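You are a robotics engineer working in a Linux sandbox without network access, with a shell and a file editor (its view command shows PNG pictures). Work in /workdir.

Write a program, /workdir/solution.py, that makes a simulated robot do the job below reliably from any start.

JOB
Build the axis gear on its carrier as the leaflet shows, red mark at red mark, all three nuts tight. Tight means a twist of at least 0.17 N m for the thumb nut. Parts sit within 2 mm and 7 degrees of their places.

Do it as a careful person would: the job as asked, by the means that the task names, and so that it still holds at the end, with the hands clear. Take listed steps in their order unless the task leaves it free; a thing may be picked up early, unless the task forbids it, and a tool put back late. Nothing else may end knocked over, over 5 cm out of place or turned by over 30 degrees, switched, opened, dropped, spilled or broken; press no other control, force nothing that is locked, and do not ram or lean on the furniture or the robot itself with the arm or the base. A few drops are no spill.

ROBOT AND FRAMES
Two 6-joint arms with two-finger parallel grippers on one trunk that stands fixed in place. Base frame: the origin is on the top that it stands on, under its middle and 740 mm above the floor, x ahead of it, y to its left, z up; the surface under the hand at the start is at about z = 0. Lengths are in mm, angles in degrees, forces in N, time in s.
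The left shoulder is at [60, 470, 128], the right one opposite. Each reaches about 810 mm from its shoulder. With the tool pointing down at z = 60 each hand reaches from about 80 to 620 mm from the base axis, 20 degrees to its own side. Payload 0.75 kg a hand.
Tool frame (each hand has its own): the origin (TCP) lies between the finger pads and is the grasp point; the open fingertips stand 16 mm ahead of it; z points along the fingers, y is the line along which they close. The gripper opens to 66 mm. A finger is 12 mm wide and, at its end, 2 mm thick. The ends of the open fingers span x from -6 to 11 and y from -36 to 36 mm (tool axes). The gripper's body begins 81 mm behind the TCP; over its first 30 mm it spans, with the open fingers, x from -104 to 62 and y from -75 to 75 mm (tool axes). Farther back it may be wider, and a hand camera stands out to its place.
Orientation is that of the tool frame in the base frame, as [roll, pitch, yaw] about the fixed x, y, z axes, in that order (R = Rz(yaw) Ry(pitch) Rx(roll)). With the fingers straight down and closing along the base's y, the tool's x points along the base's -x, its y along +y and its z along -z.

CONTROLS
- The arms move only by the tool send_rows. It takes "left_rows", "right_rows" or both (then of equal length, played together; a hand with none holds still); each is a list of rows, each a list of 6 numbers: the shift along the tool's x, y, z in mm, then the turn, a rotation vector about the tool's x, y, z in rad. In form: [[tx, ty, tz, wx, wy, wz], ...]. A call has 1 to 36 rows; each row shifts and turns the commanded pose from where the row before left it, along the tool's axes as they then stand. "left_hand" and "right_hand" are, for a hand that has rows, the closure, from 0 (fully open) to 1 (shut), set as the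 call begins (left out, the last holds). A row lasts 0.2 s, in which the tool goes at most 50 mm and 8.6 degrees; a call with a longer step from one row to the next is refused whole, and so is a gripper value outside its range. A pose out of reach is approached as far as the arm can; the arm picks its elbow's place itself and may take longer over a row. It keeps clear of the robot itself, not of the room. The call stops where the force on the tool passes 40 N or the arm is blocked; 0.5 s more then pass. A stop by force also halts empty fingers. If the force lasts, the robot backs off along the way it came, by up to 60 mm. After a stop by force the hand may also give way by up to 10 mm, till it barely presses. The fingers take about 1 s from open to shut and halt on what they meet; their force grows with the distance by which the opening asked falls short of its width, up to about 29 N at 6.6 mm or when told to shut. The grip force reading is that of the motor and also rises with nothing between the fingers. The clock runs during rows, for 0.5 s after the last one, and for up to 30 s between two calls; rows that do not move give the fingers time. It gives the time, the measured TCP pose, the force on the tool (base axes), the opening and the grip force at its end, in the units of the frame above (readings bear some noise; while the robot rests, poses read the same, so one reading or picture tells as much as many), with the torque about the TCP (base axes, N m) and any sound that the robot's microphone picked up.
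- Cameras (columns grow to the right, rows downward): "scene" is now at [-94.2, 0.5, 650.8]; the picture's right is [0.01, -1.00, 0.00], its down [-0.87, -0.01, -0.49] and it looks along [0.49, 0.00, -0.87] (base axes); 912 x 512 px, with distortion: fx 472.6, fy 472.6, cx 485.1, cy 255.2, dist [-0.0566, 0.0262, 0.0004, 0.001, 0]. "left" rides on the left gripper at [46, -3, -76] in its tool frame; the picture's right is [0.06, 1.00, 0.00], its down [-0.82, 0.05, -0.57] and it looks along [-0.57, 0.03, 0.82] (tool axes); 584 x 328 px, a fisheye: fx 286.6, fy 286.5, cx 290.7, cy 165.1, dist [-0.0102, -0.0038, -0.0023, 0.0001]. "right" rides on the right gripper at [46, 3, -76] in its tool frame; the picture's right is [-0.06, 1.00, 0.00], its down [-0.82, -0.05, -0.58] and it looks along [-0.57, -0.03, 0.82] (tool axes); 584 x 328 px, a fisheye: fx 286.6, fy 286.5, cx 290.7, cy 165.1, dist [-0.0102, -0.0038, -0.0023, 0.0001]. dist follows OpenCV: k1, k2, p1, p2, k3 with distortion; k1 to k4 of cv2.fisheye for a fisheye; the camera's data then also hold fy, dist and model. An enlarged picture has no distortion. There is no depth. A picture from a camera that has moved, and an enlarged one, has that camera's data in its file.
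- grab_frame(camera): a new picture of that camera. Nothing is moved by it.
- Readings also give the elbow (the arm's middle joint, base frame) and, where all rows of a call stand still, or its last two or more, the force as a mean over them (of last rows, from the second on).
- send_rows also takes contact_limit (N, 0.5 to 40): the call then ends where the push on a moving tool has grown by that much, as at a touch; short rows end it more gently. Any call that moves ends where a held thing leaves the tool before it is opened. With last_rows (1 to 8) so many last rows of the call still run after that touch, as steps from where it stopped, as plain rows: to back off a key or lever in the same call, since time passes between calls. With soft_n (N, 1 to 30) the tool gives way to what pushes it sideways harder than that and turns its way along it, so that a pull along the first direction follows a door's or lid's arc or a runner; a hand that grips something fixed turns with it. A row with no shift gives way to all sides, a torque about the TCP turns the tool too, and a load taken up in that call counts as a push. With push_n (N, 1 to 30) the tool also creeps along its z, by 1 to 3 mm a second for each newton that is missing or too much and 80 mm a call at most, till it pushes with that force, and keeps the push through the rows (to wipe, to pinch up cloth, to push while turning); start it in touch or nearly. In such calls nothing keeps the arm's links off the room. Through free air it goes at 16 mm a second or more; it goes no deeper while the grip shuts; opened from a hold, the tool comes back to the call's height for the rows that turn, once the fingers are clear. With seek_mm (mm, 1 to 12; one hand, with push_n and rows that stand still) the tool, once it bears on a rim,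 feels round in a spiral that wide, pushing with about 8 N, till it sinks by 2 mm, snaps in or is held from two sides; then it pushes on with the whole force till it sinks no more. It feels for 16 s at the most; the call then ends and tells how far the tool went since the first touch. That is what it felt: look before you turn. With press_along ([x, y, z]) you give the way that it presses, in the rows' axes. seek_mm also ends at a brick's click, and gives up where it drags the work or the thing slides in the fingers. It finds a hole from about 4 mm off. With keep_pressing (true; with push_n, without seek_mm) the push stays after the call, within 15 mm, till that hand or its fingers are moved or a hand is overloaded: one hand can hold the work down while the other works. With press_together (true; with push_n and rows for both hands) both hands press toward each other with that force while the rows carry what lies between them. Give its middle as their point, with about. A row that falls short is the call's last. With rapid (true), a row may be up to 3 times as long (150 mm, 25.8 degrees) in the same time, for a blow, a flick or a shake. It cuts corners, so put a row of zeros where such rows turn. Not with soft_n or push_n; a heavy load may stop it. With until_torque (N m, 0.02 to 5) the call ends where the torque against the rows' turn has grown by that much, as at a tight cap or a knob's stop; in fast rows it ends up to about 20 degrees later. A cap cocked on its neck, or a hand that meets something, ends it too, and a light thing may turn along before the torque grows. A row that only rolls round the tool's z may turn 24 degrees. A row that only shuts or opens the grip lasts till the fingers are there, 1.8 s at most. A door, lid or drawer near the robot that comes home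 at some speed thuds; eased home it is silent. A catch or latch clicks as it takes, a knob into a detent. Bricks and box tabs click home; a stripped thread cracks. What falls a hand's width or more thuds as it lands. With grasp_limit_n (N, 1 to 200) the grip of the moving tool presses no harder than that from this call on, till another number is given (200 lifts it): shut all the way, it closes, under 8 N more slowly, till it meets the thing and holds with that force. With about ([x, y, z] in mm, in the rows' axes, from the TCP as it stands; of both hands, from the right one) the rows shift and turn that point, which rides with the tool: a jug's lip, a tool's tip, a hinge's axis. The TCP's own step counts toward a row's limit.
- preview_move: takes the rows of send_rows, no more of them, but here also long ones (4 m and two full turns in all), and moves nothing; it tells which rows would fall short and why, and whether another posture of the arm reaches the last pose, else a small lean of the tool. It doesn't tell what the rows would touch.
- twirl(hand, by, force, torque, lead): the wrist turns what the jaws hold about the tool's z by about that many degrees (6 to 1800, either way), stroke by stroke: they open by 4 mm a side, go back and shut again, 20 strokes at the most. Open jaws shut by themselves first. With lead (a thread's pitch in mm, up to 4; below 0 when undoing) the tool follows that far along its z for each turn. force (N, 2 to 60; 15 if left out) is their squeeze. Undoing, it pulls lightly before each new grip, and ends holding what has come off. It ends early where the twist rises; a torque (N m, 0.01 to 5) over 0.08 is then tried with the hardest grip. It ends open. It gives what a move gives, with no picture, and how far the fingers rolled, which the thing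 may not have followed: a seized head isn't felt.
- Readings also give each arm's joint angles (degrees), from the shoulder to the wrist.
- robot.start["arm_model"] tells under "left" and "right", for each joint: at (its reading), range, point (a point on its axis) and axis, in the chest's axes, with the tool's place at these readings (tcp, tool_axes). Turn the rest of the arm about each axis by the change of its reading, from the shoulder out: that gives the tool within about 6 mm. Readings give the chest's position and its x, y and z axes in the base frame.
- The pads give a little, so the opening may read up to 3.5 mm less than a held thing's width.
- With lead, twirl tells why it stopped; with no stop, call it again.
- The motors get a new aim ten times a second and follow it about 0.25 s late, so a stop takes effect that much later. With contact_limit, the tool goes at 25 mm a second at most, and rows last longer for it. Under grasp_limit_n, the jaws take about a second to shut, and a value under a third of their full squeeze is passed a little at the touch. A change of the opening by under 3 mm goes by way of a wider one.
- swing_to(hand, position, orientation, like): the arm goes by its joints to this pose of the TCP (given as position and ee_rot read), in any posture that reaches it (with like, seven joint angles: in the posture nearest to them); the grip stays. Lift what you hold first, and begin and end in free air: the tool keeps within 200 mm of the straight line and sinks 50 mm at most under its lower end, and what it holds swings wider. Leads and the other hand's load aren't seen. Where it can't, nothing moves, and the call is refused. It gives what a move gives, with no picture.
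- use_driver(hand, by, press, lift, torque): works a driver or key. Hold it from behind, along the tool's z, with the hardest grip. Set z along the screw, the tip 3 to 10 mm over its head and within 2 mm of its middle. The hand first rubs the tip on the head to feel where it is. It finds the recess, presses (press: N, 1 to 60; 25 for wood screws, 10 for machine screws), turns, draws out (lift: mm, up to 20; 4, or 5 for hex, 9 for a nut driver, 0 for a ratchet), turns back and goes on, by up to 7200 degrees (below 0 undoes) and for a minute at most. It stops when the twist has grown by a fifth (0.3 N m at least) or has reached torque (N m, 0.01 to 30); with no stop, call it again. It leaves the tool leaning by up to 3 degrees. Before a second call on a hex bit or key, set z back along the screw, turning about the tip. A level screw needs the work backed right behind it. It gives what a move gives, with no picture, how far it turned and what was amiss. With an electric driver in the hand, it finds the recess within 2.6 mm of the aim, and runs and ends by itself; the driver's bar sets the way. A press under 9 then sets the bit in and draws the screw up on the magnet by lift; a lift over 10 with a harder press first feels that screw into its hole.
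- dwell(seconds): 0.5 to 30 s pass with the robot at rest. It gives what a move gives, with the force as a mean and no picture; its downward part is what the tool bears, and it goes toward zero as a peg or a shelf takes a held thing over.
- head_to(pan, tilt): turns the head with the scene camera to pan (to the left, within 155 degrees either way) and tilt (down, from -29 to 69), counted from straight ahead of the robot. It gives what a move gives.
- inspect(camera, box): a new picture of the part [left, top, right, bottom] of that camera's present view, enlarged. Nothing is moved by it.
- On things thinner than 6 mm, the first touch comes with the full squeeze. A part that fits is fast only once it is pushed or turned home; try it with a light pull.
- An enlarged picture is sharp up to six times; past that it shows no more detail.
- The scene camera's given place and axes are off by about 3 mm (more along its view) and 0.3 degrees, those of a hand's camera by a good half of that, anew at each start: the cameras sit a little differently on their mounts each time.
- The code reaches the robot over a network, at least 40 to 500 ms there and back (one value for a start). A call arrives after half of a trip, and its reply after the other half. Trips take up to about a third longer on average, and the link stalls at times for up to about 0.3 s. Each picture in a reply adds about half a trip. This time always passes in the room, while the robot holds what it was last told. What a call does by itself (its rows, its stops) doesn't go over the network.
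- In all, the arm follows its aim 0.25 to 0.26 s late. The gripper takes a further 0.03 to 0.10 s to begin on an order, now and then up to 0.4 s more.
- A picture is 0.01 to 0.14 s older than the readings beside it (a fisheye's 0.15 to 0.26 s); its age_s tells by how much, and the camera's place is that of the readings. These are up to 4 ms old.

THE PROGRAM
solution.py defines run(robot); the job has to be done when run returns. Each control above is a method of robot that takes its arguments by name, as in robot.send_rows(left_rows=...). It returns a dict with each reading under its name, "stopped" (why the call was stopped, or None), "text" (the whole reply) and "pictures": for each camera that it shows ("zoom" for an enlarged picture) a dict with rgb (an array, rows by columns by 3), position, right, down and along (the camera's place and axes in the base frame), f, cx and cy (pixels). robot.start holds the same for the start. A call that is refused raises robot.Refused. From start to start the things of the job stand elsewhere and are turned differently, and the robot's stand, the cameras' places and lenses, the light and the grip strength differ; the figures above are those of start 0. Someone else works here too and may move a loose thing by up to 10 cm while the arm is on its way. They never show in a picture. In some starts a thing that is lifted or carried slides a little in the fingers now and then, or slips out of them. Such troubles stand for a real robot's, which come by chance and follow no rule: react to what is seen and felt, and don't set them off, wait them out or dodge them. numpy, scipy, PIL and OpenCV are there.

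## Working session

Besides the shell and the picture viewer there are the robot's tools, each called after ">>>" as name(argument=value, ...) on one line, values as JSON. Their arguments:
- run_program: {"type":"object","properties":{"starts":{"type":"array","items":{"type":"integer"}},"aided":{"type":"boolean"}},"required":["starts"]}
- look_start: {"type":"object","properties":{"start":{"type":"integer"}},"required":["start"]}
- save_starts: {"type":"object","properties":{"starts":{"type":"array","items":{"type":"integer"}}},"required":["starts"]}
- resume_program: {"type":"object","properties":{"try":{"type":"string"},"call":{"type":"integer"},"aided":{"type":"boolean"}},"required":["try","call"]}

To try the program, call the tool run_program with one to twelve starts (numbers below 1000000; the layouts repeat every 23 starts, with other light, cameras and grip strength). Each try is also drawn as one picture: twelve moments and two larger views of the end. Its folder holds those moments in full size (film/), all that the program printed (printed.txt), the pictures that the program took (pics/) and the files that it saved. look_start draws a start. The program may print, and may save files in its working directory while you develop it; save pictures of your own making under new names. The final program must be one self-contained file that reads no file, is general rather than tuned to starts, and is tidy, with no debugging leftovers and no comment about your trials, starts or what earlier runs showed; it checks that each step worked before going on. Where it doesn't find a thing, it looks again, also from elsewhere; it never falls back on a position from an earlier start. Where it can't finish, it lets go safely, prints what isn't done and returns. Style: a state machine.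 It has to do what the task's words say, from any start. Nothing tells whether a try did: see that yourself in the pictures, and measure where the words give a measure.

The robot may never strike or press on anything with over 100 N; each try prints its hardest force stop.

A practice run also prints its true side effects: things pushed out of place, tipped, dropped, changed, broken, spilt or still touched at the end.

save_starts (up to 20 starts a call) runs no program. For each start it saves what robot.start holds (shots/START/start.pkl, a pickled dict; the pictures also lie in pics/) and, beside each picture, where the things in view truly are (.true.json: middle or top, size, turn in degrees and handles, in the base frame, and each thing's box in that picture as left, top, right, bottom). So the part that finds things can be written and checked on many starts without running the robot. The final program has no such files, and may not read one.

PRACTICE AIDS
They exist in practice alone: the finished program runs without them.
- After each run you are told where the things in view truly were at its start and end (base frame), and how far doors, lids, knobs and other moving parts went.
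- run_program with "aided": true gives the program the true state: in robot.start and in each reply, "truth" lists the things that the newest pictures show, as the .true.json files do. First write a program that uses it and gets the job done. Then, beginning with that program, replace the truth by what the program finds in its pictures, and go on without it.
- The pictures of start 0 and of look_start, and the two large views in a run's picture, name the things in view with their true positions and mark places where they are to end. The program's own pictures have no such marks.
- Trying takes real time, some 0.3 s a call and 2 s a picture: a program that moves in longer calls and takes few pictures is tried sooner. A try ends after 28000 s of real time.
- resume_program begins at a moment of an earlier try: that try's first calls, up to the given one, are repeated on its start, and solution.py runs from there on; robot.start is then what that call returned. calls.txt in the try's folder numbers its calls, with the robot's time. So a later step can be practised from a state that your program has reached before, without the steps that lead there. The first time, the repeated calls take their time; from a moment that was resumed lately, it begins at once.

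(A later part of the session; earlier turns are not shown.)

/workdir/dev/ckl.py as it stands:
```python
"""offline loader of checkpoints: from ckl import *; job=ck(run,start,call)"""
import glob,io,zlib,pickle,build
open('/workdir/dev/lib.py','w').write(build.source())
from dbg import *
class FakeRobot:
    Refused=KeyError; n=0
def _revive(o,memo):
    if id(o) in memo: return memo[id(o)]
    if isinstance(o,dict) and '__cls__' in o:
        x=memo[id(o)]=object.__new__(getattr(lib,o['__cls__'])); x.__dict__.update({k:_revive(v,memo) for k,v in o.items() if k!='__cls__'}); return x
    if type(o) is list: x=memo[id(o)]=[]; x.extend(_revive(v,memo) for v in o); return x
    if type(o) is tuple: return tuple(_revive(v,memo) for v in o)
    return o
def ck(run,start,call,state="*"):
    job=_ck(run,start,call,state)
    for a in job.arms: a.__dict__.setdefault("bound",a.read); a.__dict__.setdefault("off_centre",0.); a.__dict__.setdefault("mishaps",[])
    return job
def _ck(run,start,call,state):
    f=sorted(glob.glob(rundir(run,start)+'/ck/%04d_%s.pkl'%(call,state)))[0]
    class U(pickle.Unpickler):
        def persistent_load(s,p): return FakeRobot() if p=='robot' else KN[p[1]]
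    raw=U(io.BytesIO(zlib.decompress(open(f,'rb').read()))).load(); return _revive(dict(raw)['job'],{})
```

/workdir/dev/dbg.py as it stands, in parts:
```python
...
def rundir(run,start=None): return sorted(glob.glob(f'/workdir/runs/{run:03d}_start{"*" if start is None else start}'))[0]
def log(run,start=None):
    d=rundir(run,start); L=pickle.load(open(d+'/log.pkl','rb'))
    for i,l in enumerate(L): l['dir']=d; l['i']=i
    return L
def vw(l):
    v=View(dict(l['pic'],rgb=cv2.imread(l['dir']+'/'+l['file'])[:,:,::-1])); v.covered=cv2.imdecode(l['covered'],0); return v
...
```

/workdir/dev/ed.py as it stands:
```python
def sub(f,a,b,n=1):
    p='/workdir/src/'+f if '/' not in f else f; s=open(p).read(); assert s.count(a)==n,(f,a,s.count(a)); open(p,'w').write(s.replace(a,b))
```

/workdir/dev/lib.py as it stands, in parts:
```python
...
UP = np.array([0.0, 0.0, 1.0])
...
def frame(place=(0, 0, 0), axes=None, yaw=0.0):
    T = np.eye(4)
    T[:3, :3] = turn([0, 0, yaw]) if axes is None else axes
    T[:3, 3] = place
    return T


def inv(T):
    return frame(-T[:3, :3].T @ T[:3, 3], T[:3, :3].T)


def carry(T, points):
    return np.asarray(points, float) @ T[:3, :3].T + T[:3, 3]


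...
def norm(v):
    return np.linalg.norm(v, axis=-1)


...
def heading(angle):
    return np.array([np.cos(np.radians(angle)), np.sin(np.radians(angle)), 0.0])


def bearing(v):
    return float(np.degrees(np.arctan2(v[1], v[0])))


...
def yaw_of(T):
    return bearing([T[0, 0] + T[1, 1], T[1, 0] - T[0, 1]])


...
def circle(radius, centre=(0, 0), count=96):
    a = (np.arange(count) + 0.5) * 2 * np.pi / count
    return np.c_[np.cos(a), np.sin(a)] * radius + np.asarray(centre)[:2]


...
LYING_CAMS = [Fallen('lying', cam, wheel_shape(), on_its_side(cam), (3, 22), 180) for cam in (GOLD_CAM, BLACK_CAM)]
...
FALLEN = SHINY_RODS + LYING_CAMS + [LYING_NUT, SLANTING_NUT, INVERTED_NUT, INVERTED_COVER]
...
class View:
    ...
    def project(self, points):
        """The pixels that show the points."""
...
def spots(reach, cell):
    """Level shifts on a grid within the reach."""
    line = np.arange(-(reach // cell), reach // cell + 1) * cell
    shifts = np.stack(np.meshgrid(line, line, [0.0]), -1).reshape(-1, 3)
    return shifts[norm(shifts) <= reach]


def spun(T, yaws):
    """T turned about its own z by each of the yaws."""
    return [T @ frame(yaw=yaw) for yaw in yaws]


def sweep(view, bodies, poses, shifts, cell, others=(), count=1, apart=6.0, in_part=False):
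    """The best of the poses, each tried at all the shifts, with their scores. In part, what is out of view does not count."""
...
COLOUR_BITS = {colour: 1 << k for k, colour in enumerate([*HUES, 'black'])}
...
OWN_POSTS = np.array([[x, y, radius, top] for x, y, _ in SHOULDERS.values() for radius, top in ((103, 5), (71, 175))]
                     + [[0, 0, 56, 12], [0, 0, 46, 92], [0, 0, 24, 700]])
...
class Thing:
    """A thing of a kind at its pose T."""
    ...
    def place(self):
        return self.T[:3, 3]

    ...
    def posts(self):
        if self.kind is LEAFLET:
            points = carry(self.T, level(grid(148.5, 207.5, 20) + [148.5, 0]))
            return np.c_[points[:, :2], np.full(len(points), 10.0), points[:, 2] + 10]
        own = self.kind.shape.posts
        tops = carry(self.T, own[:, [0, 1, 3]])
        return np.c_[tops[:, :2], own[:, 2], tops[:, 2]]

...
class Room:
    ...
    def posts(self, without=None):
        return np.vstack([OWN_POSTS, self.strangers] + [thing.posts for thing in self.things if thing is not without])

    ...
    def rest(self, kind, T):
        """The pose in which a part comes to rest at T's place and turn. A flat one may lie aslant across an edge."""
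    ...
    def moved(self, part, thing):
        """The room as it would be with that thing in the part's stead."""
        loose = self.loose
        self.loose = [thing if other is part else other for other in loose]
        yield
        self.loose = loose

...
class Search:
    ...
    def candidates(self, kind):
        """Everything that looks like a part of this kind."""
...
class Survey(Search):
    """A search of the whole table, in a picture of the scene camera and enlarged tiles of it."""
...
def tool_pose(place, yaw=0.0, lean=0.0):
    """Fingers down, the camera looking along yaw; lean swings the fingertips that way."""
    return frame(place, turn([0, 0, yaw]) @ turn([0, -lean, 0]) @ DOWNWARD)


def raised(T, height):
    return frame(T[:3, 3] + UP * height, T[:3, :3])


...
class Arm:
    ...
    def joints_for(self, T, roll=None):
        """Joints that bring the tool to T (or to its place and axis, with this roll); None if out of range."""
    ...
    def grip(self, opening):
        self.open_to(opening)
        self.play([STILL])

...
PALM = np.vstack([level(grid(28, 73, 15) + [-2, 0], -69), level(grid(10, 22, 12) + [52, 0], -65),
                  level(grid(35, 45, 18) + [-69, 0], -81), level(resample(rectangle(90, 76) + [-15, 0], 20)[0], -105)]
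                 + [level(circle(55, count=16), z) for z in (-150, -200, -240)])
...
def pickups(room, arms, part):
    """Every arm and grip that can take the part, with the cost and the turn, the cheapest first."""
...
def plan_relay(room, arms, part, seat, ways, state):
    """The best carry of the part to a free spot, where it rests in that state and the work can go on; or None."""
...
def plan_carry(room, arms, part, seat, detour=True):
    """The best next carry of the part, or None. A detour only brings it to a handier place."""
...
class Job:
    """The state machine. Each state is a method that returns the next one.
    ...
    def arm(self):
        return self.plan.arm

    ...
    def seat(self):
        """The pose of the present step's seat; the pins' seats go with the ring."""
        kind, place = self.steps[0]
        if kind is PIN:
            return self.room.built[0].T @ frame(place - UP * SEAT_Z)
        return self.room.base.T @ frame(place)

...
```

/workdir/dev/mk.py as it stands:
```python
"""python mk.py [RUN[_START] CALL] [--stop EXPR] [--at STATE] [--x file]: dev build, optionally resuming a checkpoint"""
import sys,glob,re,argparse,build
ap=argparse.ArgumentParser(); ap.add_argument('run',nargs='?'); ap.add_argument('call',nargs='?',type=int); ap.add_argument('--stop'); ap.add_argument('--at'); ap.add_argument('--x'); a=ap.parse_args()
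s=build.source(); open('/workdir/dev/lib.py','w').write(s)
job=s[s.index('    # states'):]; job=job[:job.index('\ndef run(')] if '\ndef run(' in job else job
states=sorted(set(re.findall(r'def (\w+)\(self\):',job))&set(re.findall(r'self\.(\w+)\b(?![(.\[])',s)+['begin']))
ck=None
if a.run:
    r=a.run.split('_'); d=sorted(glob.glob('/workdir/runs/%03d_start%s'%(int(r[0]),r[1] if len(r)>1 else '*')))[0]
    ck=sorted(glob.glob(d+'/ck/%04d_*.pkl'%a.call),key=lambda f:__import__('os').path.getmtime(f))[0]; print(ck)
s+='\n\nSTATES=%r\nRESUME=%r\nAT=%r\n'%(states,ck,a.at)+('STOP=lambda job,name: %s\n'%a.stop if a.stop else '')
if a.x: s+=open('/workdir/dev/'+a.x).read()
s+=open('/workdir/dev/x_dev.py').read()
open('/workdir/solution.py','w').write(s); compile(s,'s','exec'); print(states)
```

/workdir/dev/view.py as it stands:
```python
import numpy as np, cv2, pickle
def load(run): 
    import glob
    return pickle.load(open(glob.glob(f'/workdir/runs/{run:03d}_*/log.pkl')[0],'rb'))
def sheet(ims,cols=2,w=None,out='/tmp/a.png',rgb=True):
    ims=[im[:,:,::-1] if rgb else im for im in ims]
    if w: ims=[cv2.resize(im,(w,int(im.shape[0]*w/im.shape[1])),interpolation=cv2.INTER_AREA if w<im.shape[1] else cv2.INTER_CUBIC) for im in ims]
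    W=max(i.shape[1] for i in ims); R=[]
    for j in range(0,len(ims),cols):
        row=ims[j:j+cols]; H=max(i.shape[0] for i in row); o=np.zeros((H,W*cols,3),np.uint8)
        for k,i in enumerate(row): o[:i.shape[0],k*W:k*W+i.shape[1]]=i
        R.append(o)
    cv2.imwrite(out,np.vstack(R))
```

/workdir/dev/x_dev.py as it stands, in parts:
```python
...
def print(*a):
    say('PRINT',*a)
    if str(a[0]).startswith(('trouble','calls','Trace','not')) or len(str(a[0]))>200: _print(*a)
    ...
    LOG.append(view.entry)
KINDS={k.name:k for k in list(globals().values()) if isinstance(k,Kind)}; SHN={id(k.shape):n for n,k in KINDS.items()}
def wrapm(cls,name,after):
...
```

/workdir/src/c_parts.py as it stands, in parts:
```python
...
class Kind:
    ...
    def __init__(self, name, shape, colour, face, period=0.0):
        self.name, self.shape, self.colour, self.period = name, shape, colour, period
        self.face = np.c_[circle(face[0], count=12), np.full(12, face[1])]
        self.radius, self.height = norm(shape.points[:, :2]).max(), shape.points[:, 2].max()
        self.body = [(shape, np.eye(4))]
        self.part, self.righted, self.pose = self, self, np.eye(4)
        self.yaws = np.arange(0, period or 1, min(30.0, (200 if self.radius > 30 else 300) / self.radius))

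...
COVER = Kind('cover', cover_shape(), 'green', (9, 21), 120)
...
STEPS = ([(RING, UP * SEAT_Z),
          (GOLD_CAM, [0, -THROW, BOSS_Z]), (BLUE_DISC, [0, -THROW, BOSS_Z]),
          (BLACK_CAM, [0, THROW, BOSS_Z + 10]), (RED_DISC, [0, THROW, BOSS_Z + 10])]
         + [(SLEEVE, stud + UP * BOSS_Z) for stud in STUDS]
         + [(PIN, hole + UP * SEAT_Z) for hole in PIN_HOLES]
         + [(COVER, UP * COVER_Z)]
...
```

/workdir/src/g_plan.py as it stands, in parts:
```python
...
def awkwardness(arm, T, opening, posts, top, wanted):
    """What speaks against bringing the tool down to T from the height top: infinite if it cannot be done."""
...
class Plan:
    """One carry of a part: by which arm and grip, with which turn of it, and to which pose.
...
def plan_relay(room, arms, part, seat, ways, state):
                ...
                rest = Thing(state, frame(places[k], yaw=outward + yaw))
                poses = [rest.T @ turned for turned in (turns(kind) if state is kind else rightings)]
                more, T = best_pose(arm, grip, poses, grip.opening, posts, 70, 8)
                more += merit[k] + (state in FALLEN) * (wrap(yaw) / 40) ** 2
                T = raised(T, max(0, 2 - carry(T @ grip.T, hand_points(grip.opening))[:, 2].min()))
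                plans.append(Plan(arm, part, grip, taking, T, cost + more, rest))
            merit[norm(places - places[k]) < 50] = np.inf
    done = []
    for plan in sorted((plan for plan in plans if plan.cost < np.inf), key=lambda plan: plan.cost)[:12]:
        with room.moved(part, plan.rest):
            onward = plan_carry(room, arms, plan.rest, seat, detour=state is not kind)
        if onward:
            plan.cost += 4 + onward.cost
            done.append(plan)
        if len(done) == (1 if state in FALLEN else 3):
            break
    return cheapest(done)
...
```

View /tmp/a.png

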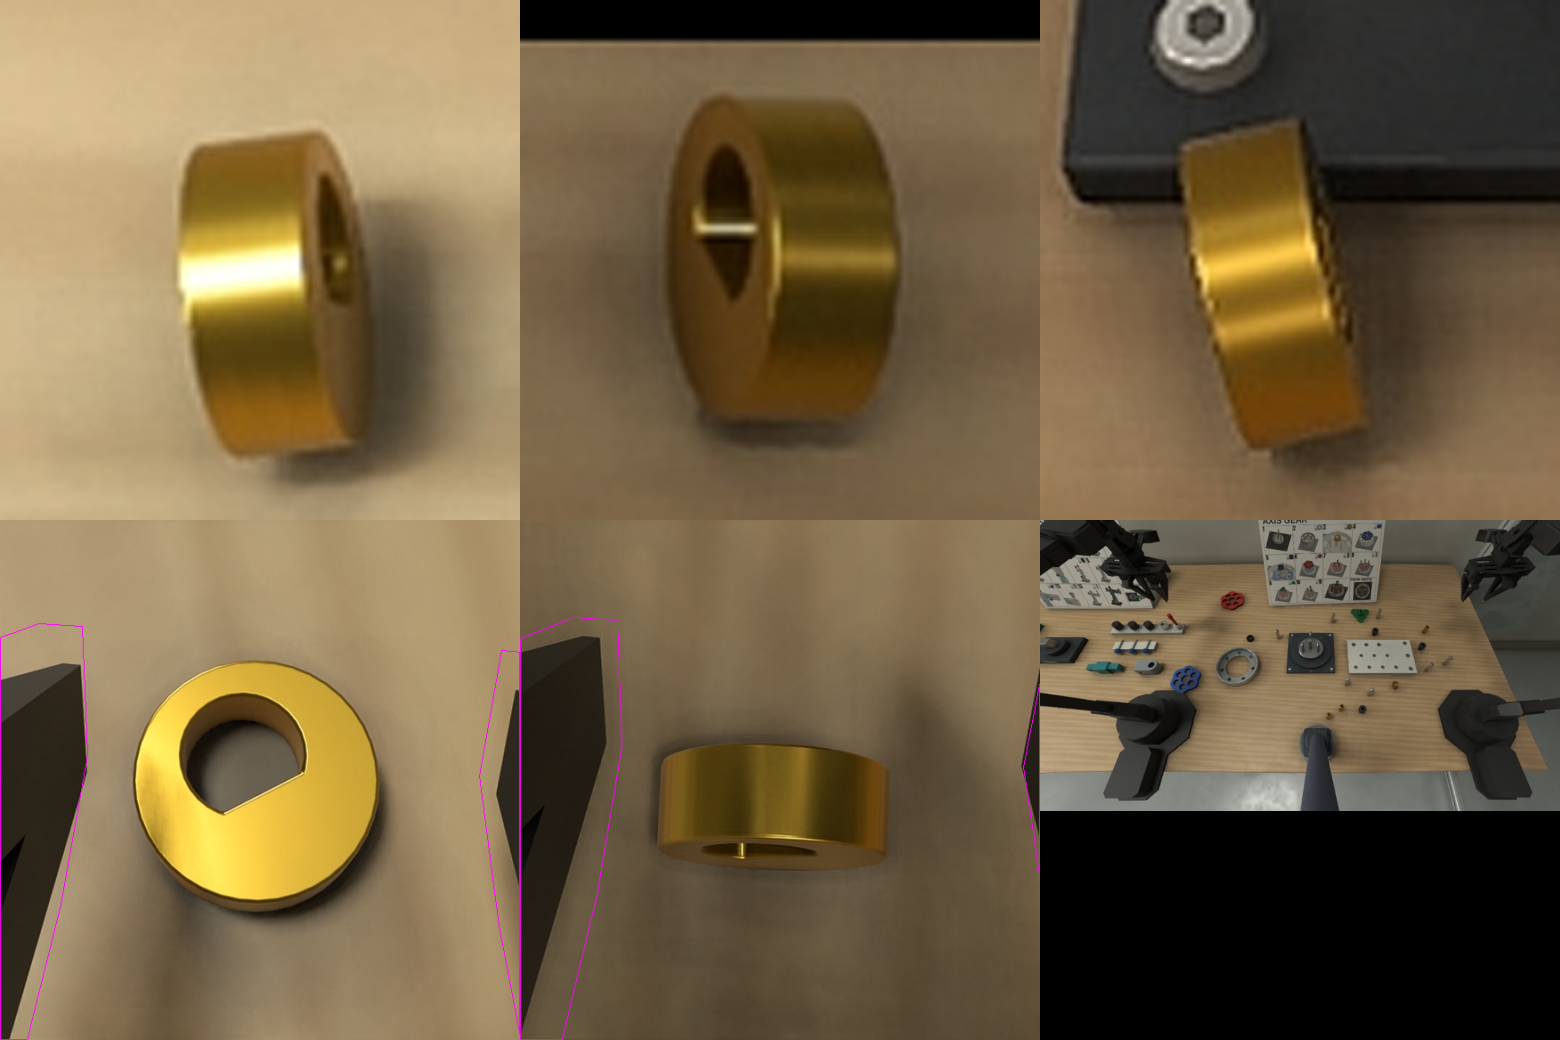

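View /workdir/runs/034_start201/film.png

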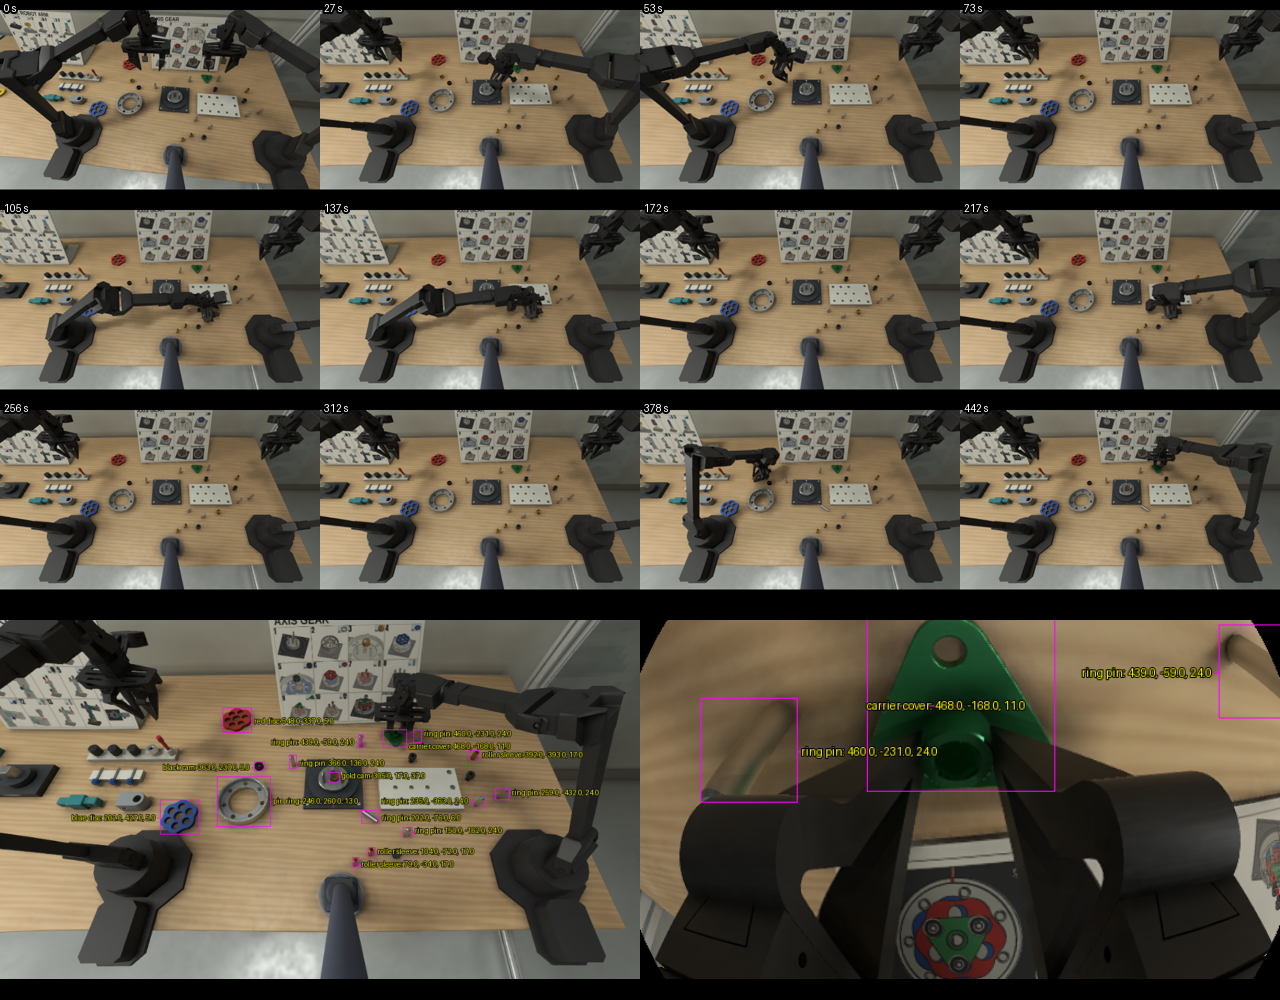

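```bash
cd /workdir/dev; cat > t77.py <<'E'
from ckl import *
import time
def resurvey(run,st,k=-1):
    L=log(run,st); ids=[l['i'] for l in L if l['tag']=='survey'][::13]; cks=sorted(glob.glob(rundir(run,st)+'/ck/*_survey.pkl'))
    job=ck(run,st,int(cks[k].split('/')[-1][:4]),'survey'); room=job.room; V=[vw(l) for l in L[ids[k]:ids[k]+13]]
    for v in V: v.covered[:]=0; v.T=room.camera_error@v.T
    return job,V
if __name__=='__main__':
  ims=[]
  for run,st,k,P in [(34,207,1,(209,189,13)),(34,201,2,(171,-247,13)),(30,185,-1,(213,130,13))]:
    job,V=resurvey(run,st,k); room=job.room; S=Survey(room,V[0],V[1:]); P=np.array(P,float)
    v=min(V[1:],key=lambda v:norm(v.project(P)-v.size/2)); u=np.round(v.project(P)).astype(int); r=45
    g=((v.colours&COLOUR_BITS['gold'])>0)*255; im=np.hstack([v.rgb[max(0,u[1]-r):u[1]+r,u[0]-r:u[0]+r],np.dstack([g]*3)[max(0,u[1]-r):u[1]+r,u[0]-r:u[0]+r].astype(np.uint8)]); ims.append(cv2.resize(im,None,fx=4,fy=4))
    print([(t.place,round(t.score,2),round(yaw_of(t.T))) for t in S.candidates(LYING_CAMS[0])])
    print([(s,T[:3,3],yaw_of(T)) for s,T in sweep(v,LYING_CAMS[0].body,spun(frame(P*[1,1,0]),LYING_CAMS[0].yaws),spots(9,1.5),1.5)])
  sheet(ims,2,700)
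  job=ck(34,201,98,'choose'); room=job.room; t=[t for t in room.loose if t.kind in FALLEN][0]; ways=pickups(room,job.arms,t); print([(round(w[0]),w[1].side,w[2].lean,w[2].width) for w in ways])
  t0=time.time(); p=plan_relay(room,job.arms,t,job.seat(),ways,t.kind); print(time.time()-t0,p and (p.cost,p.arm.side,p.grip.lean,p.rest.place))
E
python t77.py
```

```text
[]
[(np.float64(0.3246422696106491), array([203., 183.,   0.]), 65.69612537837139)]
[(array([ 171.36, -246.83,    0.  ]), np.float64(0.77), 88)]
[(np.float64(0.655896918611257), array([ 171., -247.,    0.]), 87.59483383782853)]
[(array([211.14, 131.91,   0.  ]), np.float64(0.63), -75)]
[(np.float64(0.4581503376526269), array([208.5, 131.5,   0. ]), 109.49354229728567)]Traceback (most recent call last):
  File "/workdir/dev/t77.py", line 17, in <module>
    job=ck(34,201,98,'choose'); room=job.room; t=[t for t in room.loose if t.kind in FALLEN][0]; ways=pickups(room,job.arms,t); print([(round(w[0]),w[1].side,w[2].lean,w[2].width) for w in ways])
  File "/workdir/dev/ckl.py", line 15, in ck
    job=_ck(run,start,call,state)
  File "/workdir/dev/ckl.py", line 22, in _ck
    raw=U(io.BytesIO(zlib.decompress(open(f,'rb').read()))).load(); return _revive(dict(raw)['job'],{})
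  File "/workdir/dev/ckl.py", line 21, in persistent_load
    def persistent_load(s,p): return FakeRobot() if p=='robot' else KN[p[1]]
                                                                    ~~^^^^^^
KeyError: 'lying gold cam'
```

View /tmp/a.png

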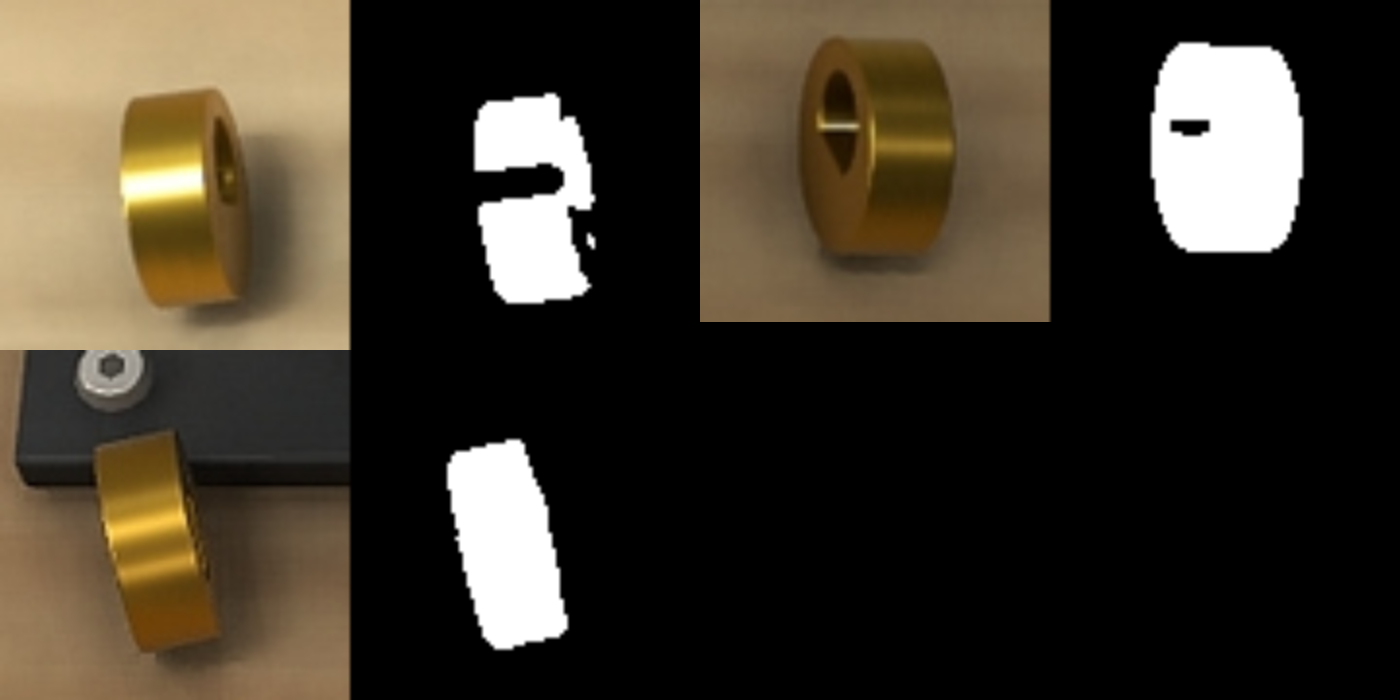

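```bash
cd /workdir/dev; sed -i 's/^KN=.*/KN={x.name:x for x in [*vars(lib).values(),*FALLEN] if isinstance(x,Kind)}/' dbg.py; sed -i 's/^KINDS={k.name:k for k in list(globals().values()) if/KINDS={k.name:k for k in list(globals().values())+FALLEN if/' x_dev.py; cat > t78.py <<'E'
from t77 import *
cases=[(34,207,1,(209,189,13)),(34,201,2,(171,-247,13)),(30,185,-1,(213,130,13)),(34,200,1,(215,172,13)),(34,202,3,(325,221,13)),(34,204,1,(153,-189,13))]
SS=[]
for run,st,k,P in cases:
    job,V=resurvey(run,st,k); SS.append((Survey(job.room,V[0],V[1:]),P,LYING_CAMS[st in(200,202,204)]))
for step in (22,15,12):
  for face in ((3,22),(4,13),(4,7),(5,22)):
    out=[]; t0=time.time()
    for S,P,K in SS:
        K.yaws=np.arange(0,180,step); K.face=np.c_[circle(face[0],count=12),np.full(12,face[1])]
        c=S.candidates(K); out.append('%.2f/%.2f'%(max([t.score for t in c if norm(t.place[:2]-P[:2])<6],default=0),max([t.score for t in c if norm(t.place[:2]-P[:2])>15],default=0)))
    print(step,face,*out,'%.0fs'%(time.time()-t0),flush=True)
job=ck(34,201,98,'choose'); room=job.room; t=[t for t in room.loose if t.kind in FALLEN][0]; ways=pickups(room,job.arms,t); print([(round(w[0]),w[1].side,w[2].lean,w[2].width) for w in ways])
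t0=time.time(); p=plan_relay(room,job.arms,t,job.seat(),ways,t.kind); print(time.time()-t0,p and (p.cost,p.arm.side,p.grip.lean,p.rest.place))
E
python t78.py
```

```text
22 (3, 22) 0.00/0.00 0.77/0.00 0.63/0.00 0.74/0.00 0.80/0.55 0.76/0.00 8s
22 (4, 13) 0.00/0.00 0.77/0.00 0.63/0.00 0.74/0.46 0.80/0.62 0.76/0.00 8s
22 (4, 7) 0.00/0.00 0.77/0.00 0.63/0.00 0.74/0.46 0.80/0.55 0.76/0.00 8s
22 (5, 22) 0.00/0.00 0.77/0.00 0.63/0.00 0.74/0.00 0.80/0.62 0.76/0.47 8s
15 (3, 22) 0.69/0.00 0.77/0.00 0.62/0.00 0.74/0.00 0.80/0.55 0.77/0.00 11s
15 (4, 13) 0.69/0.00 0.77/0.00 0.62/0.00 0.74/0.45 0.80/0.62 0.77/0.47 11s
15 (4, 7) 0.69/0.00 0.77/0.00 0.62/0.00 0.74/0.45 0.00/0.55 0.77/0.00 12s
15 (5, 22) 0.69/0.00 0.77/0.00 0.62/0.00 0.74/0.00 0.80/0.62 0.77/0.46 11s
12 (3, 22) 0.69/0.00 0.77/0.00 0.62/0.00 0.74/0.00 0.80/0.54 0.77/0.00 15s
12 (4, 13) 0.69/0.00 0.77/0.00 0.62/0.00 0.74/0.46 0.80/0.62 0.77/0.00 14s
12 (4, 7) 0.69/0.00 0.77/0.00 0.62/0.00 0.74/0.46 0.80/0.54 0.77/0.00 14s
12 (5, 22) 0.69/0.00 0.77/0.00 0.62/0.00 0.74/0.00 0.80/0.54 0.77/0.00 13s
[(0, 'right', 0, 25.6), (0, 'right', 0, 25.6), (0, 'right', 0, 25.6), (0, 'right', 0, 25.6), (0, 'right', 0, np.float64(9.8)), (0, 'right', 0, np.float64(9.8)), (0, 'right', -10, 25.6), (0, 'right', -10, 25.6), (0, 'right', -10, 25.6), (0, 'right', -10, 25.6), (0, 'right', 10, 25.6), (0, 'right', 10, 25.6), (0, 'right', 10, 25.6), (0, 'right', 10, 25.6), (1, 'right', -10, np.float64(9.8)), (1, 'right', -10, np.float64(9.8)), (1, 'right', 10, np.float64(9.8)), (1, 'right', 10, np.float64(9.8)), (1, 'right', -20, 25.6), (1, 'right', -20, 25.6), (1, 'right', -20, 25.6), (1, 'right', -20, 25.6), (2, 'right', -20, np.float64(9.8)), (2, 'right', -20, np.float64(9.8)), (2, 'right', -25, 25.6), (2, 'right', 20, 25.6), (2, 'right', 20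, 25.6), (2, 'right', 20, 25.6), (2, 'right', 20, 25.6), (2, 'right', 20, np.float64(9.8)), (2, 'right', 20, np.float64(9.8)), (2, 'right', -30, 25.6), (2, 'right', -30, 25.6), (2, 'right', -30, 25.6), (2, 'right', -30, 25.6), (3, 'right', -33, 25.6), (3, 'right', -30, np.float64(9.8)), (3, 'right', -30, np.float64(9.8)), (4, 'right', 30, np.float64(9.8)), (4, 'right', 30, np.float64(9.8)), (7, 'right', 30, 25.6), (7, 'right', 30, 25.6), (7, 'right', 30, 25.6), (7, 'right', 30, 25.6), (8, 'left', 50, 25.6), (8, 'left', 42, 25.6), (71, 'right', -41, 25.6), (74, 'left', -41, 25.6)]
3.5308029651641846 None
```

```bash
cd /workdir/dev; python - <<'E'
from ed import sub
sub('c_parts.py',"min(30.0, (200","min(15.0, (200")
sub('g_plan.py',"key=lambda plan: plan.cost)[:12]","key=lambda plan: plan.cost)[:20]")
E
cat > x_exp12.py <<'E'
import os
START=int(os.getcwd().split('start')[-1]); RNG=np.random.default_rng(START)
def PATCH0(job):
    job.steps=[STEPS[15]]+STEPS[:15]+STEPS[16:]
    oc=Job.choose; osd=Job.set_down; todo=[COVER]*3
    def choose(self):
        room,kind=self.room,self.steps[0][0]
        parts=[t for t in room.loose if t.kind is kind]
        if kind not in todo or not parts: return oc(self)
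        part=parts[0]; posts=room.posts(part); self.troubles=0
        ways=pickups(room,self.arms,part); steep=[w for w in ways if w[2].lean==-40 and w[0]<25]
        if not steep:
            plan=plan_relay(room,self.arms,part,self.seat(),ways,kind); say('no steep way, relay'); todo.remove(kind)
            if not plan: return oc(self)
            self.plan=plan; return self.approach
        todo.remove(kind); cost,arm,grip,taking=steep[0]
        for n in range(6000):
            P=np.array([RNG.uniform(120,450),RNG.uniform(-330,330),0])
            if (norm(posts[:,:2]-P[:2])-posts[:,2]).min()<50: continue
            G=tool_pose(P,bearing(P-arm.shoulder)+RNG.uniform(-15,15),72); T=G@inv(grip.T); z=3+n/150
            T=raised(T,z-carry(T,kind.shape.points)[:,2].min())
            if awkwardness(arm,T@grip.T,grip.opening,posts,70,8)<25: break
        else: say('no place'); return oc(self)
        self.plan=Plan(arm,part,grip,taking,T,0,Thing(kind,frame(P))); self.plan.injected=True; say('INJECT',kind.name,P,z); return self.approach
    def set_down(self):
        r=osd(self); return self.survey if getattr(self.plan,'injected',0) else r
    choose.__name__='choose'; set_down.__name__='set_down'; Job.choose=choose; Job.set_down=set_down
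E
cat > t79.py <<'E'
from ckl import *
import os
os.chdir(rundir(34,200))
for st in (200,202,204):
    job=ck(34,st,int(sorted(glob.glob(rundir(34,st)+'/ck/*_choose.pkl'))[-1].split('/')[-1][:4]),'choose')
    say=print; exec(open('/workdir/dev/x_exp12.py').read()); import lib
    o=(Job.choose,Job.set_down); PATCH0(job); print(job.choose().__name__, job.plan.cost); Job.choose,Job.set_down=o
E
python t79.py; python mk.py --x x_exp12.py --stop "(name=='bring' and job.kind is COVER) or job.robot.n>330"
```

```text
no place
approach 1.730937070370247
no place
approach 5.312677914542197
no place
approach 2.0447905369441446
['approach', 'begin', 'bring', 'calibrate', 'check', 'choose', 'finish', 'grasp', 'insert', 'let_go', 'recover', 'release', 'screw', 'search', 'set_down', 'survey', 'tighten']
```

```bash
cd /workdir/dev; cat > t80.py <<'E'
from ckl import *
job=ck(34,200,int(sorted(glob.glob(rundir(34,200)+'/ck/*_choose.pkl'))[-1].split('/')[-1][:4]),'choose'); arm=job.arms[1]
for lean in (50,60,65,69,72):
  for z in (30,45,60):
    print(lean,z,[r for r in range(200,900,20) if awkwardness(arm,tool_pose(arm.shoulder*[1,1,0]+heading(60)*r+UP*z,60,lean),34,OWN_POSTS,70,8)<30])
E
python t80.py
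```

```text
50 30 [700, 720, 740]
50 45 [680, 700, 720, 740]
50 60 [680, 700, 720, 740]
60 30 [760]
60 45 [760]
60 60 [760]
65 30 []
65 45 []
65 60 []
69 30 []
69 45 []
69 60 []
72 30 []
72 45 []
72 60 []
```

```bash
cd /workdir/dev; cat >> t75.py <<'E'
    with room.moved(t,p.rest):
        o=plan_carry(room,job.arms,p.rest,seat,detour=False); G=o.goal@o.grip.T; q=o.arm.joints_for(G)
        print(o.arm.side,o.grip.lean,o.cost,o.rest.place,G[:3,3],G[:3,2],q,norm(G[:2,3]-o.arm.shoulder[:2]),carry(G,PALM)[:,2].min(), awkwardness(o.arm,G,66,OWN_POSTS,70,8))
E
python t75.py | tail -2
```

```text
2.117086410522461 ('right', 0, 17, 'inverted cover', array([ 120.  , -213.53,    0.  ]))
right -41 13.367761832544852 [ 120.   -213.53    0.  ] [ 128.13 -228.09   46.05] [ 0.82 -0.44 -0.36] [106.71  25.31 122.71 -40.63  90.9  155.57] 251.3191281655314 11.460096303746042 3.3188201867384617
```

```bash
cd /workdir/dev; sed -i 's/RNG.uniform(-15,15),72)/RNG.uniform(-180,180),72)/; s/z=3+n\/150/z=3+n\/200/' x_exp12.py; python t79.py; python mk.py --x x_exp12.py --stop "(name=='bring' and job.kind is COVER) or job.robot.n>300"
```

```text
INJECT cover [431.14 236.86   0.  ] 18.48
approach 0
INJECT cover [ 412.43 -246.52    0.  ] 18.64
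approach 0
INJECT cover [ 160.82 -228.71    0.  ] 9.68
approach 0
['approach', 'begin', 'bring', 'calibrate', 'check', 'choose', 'finish', 'grasp', 'insert', 'let_go', 'recover', 'release', 'screw', 'search', 'set_down', 'survey', 'tighten']
```

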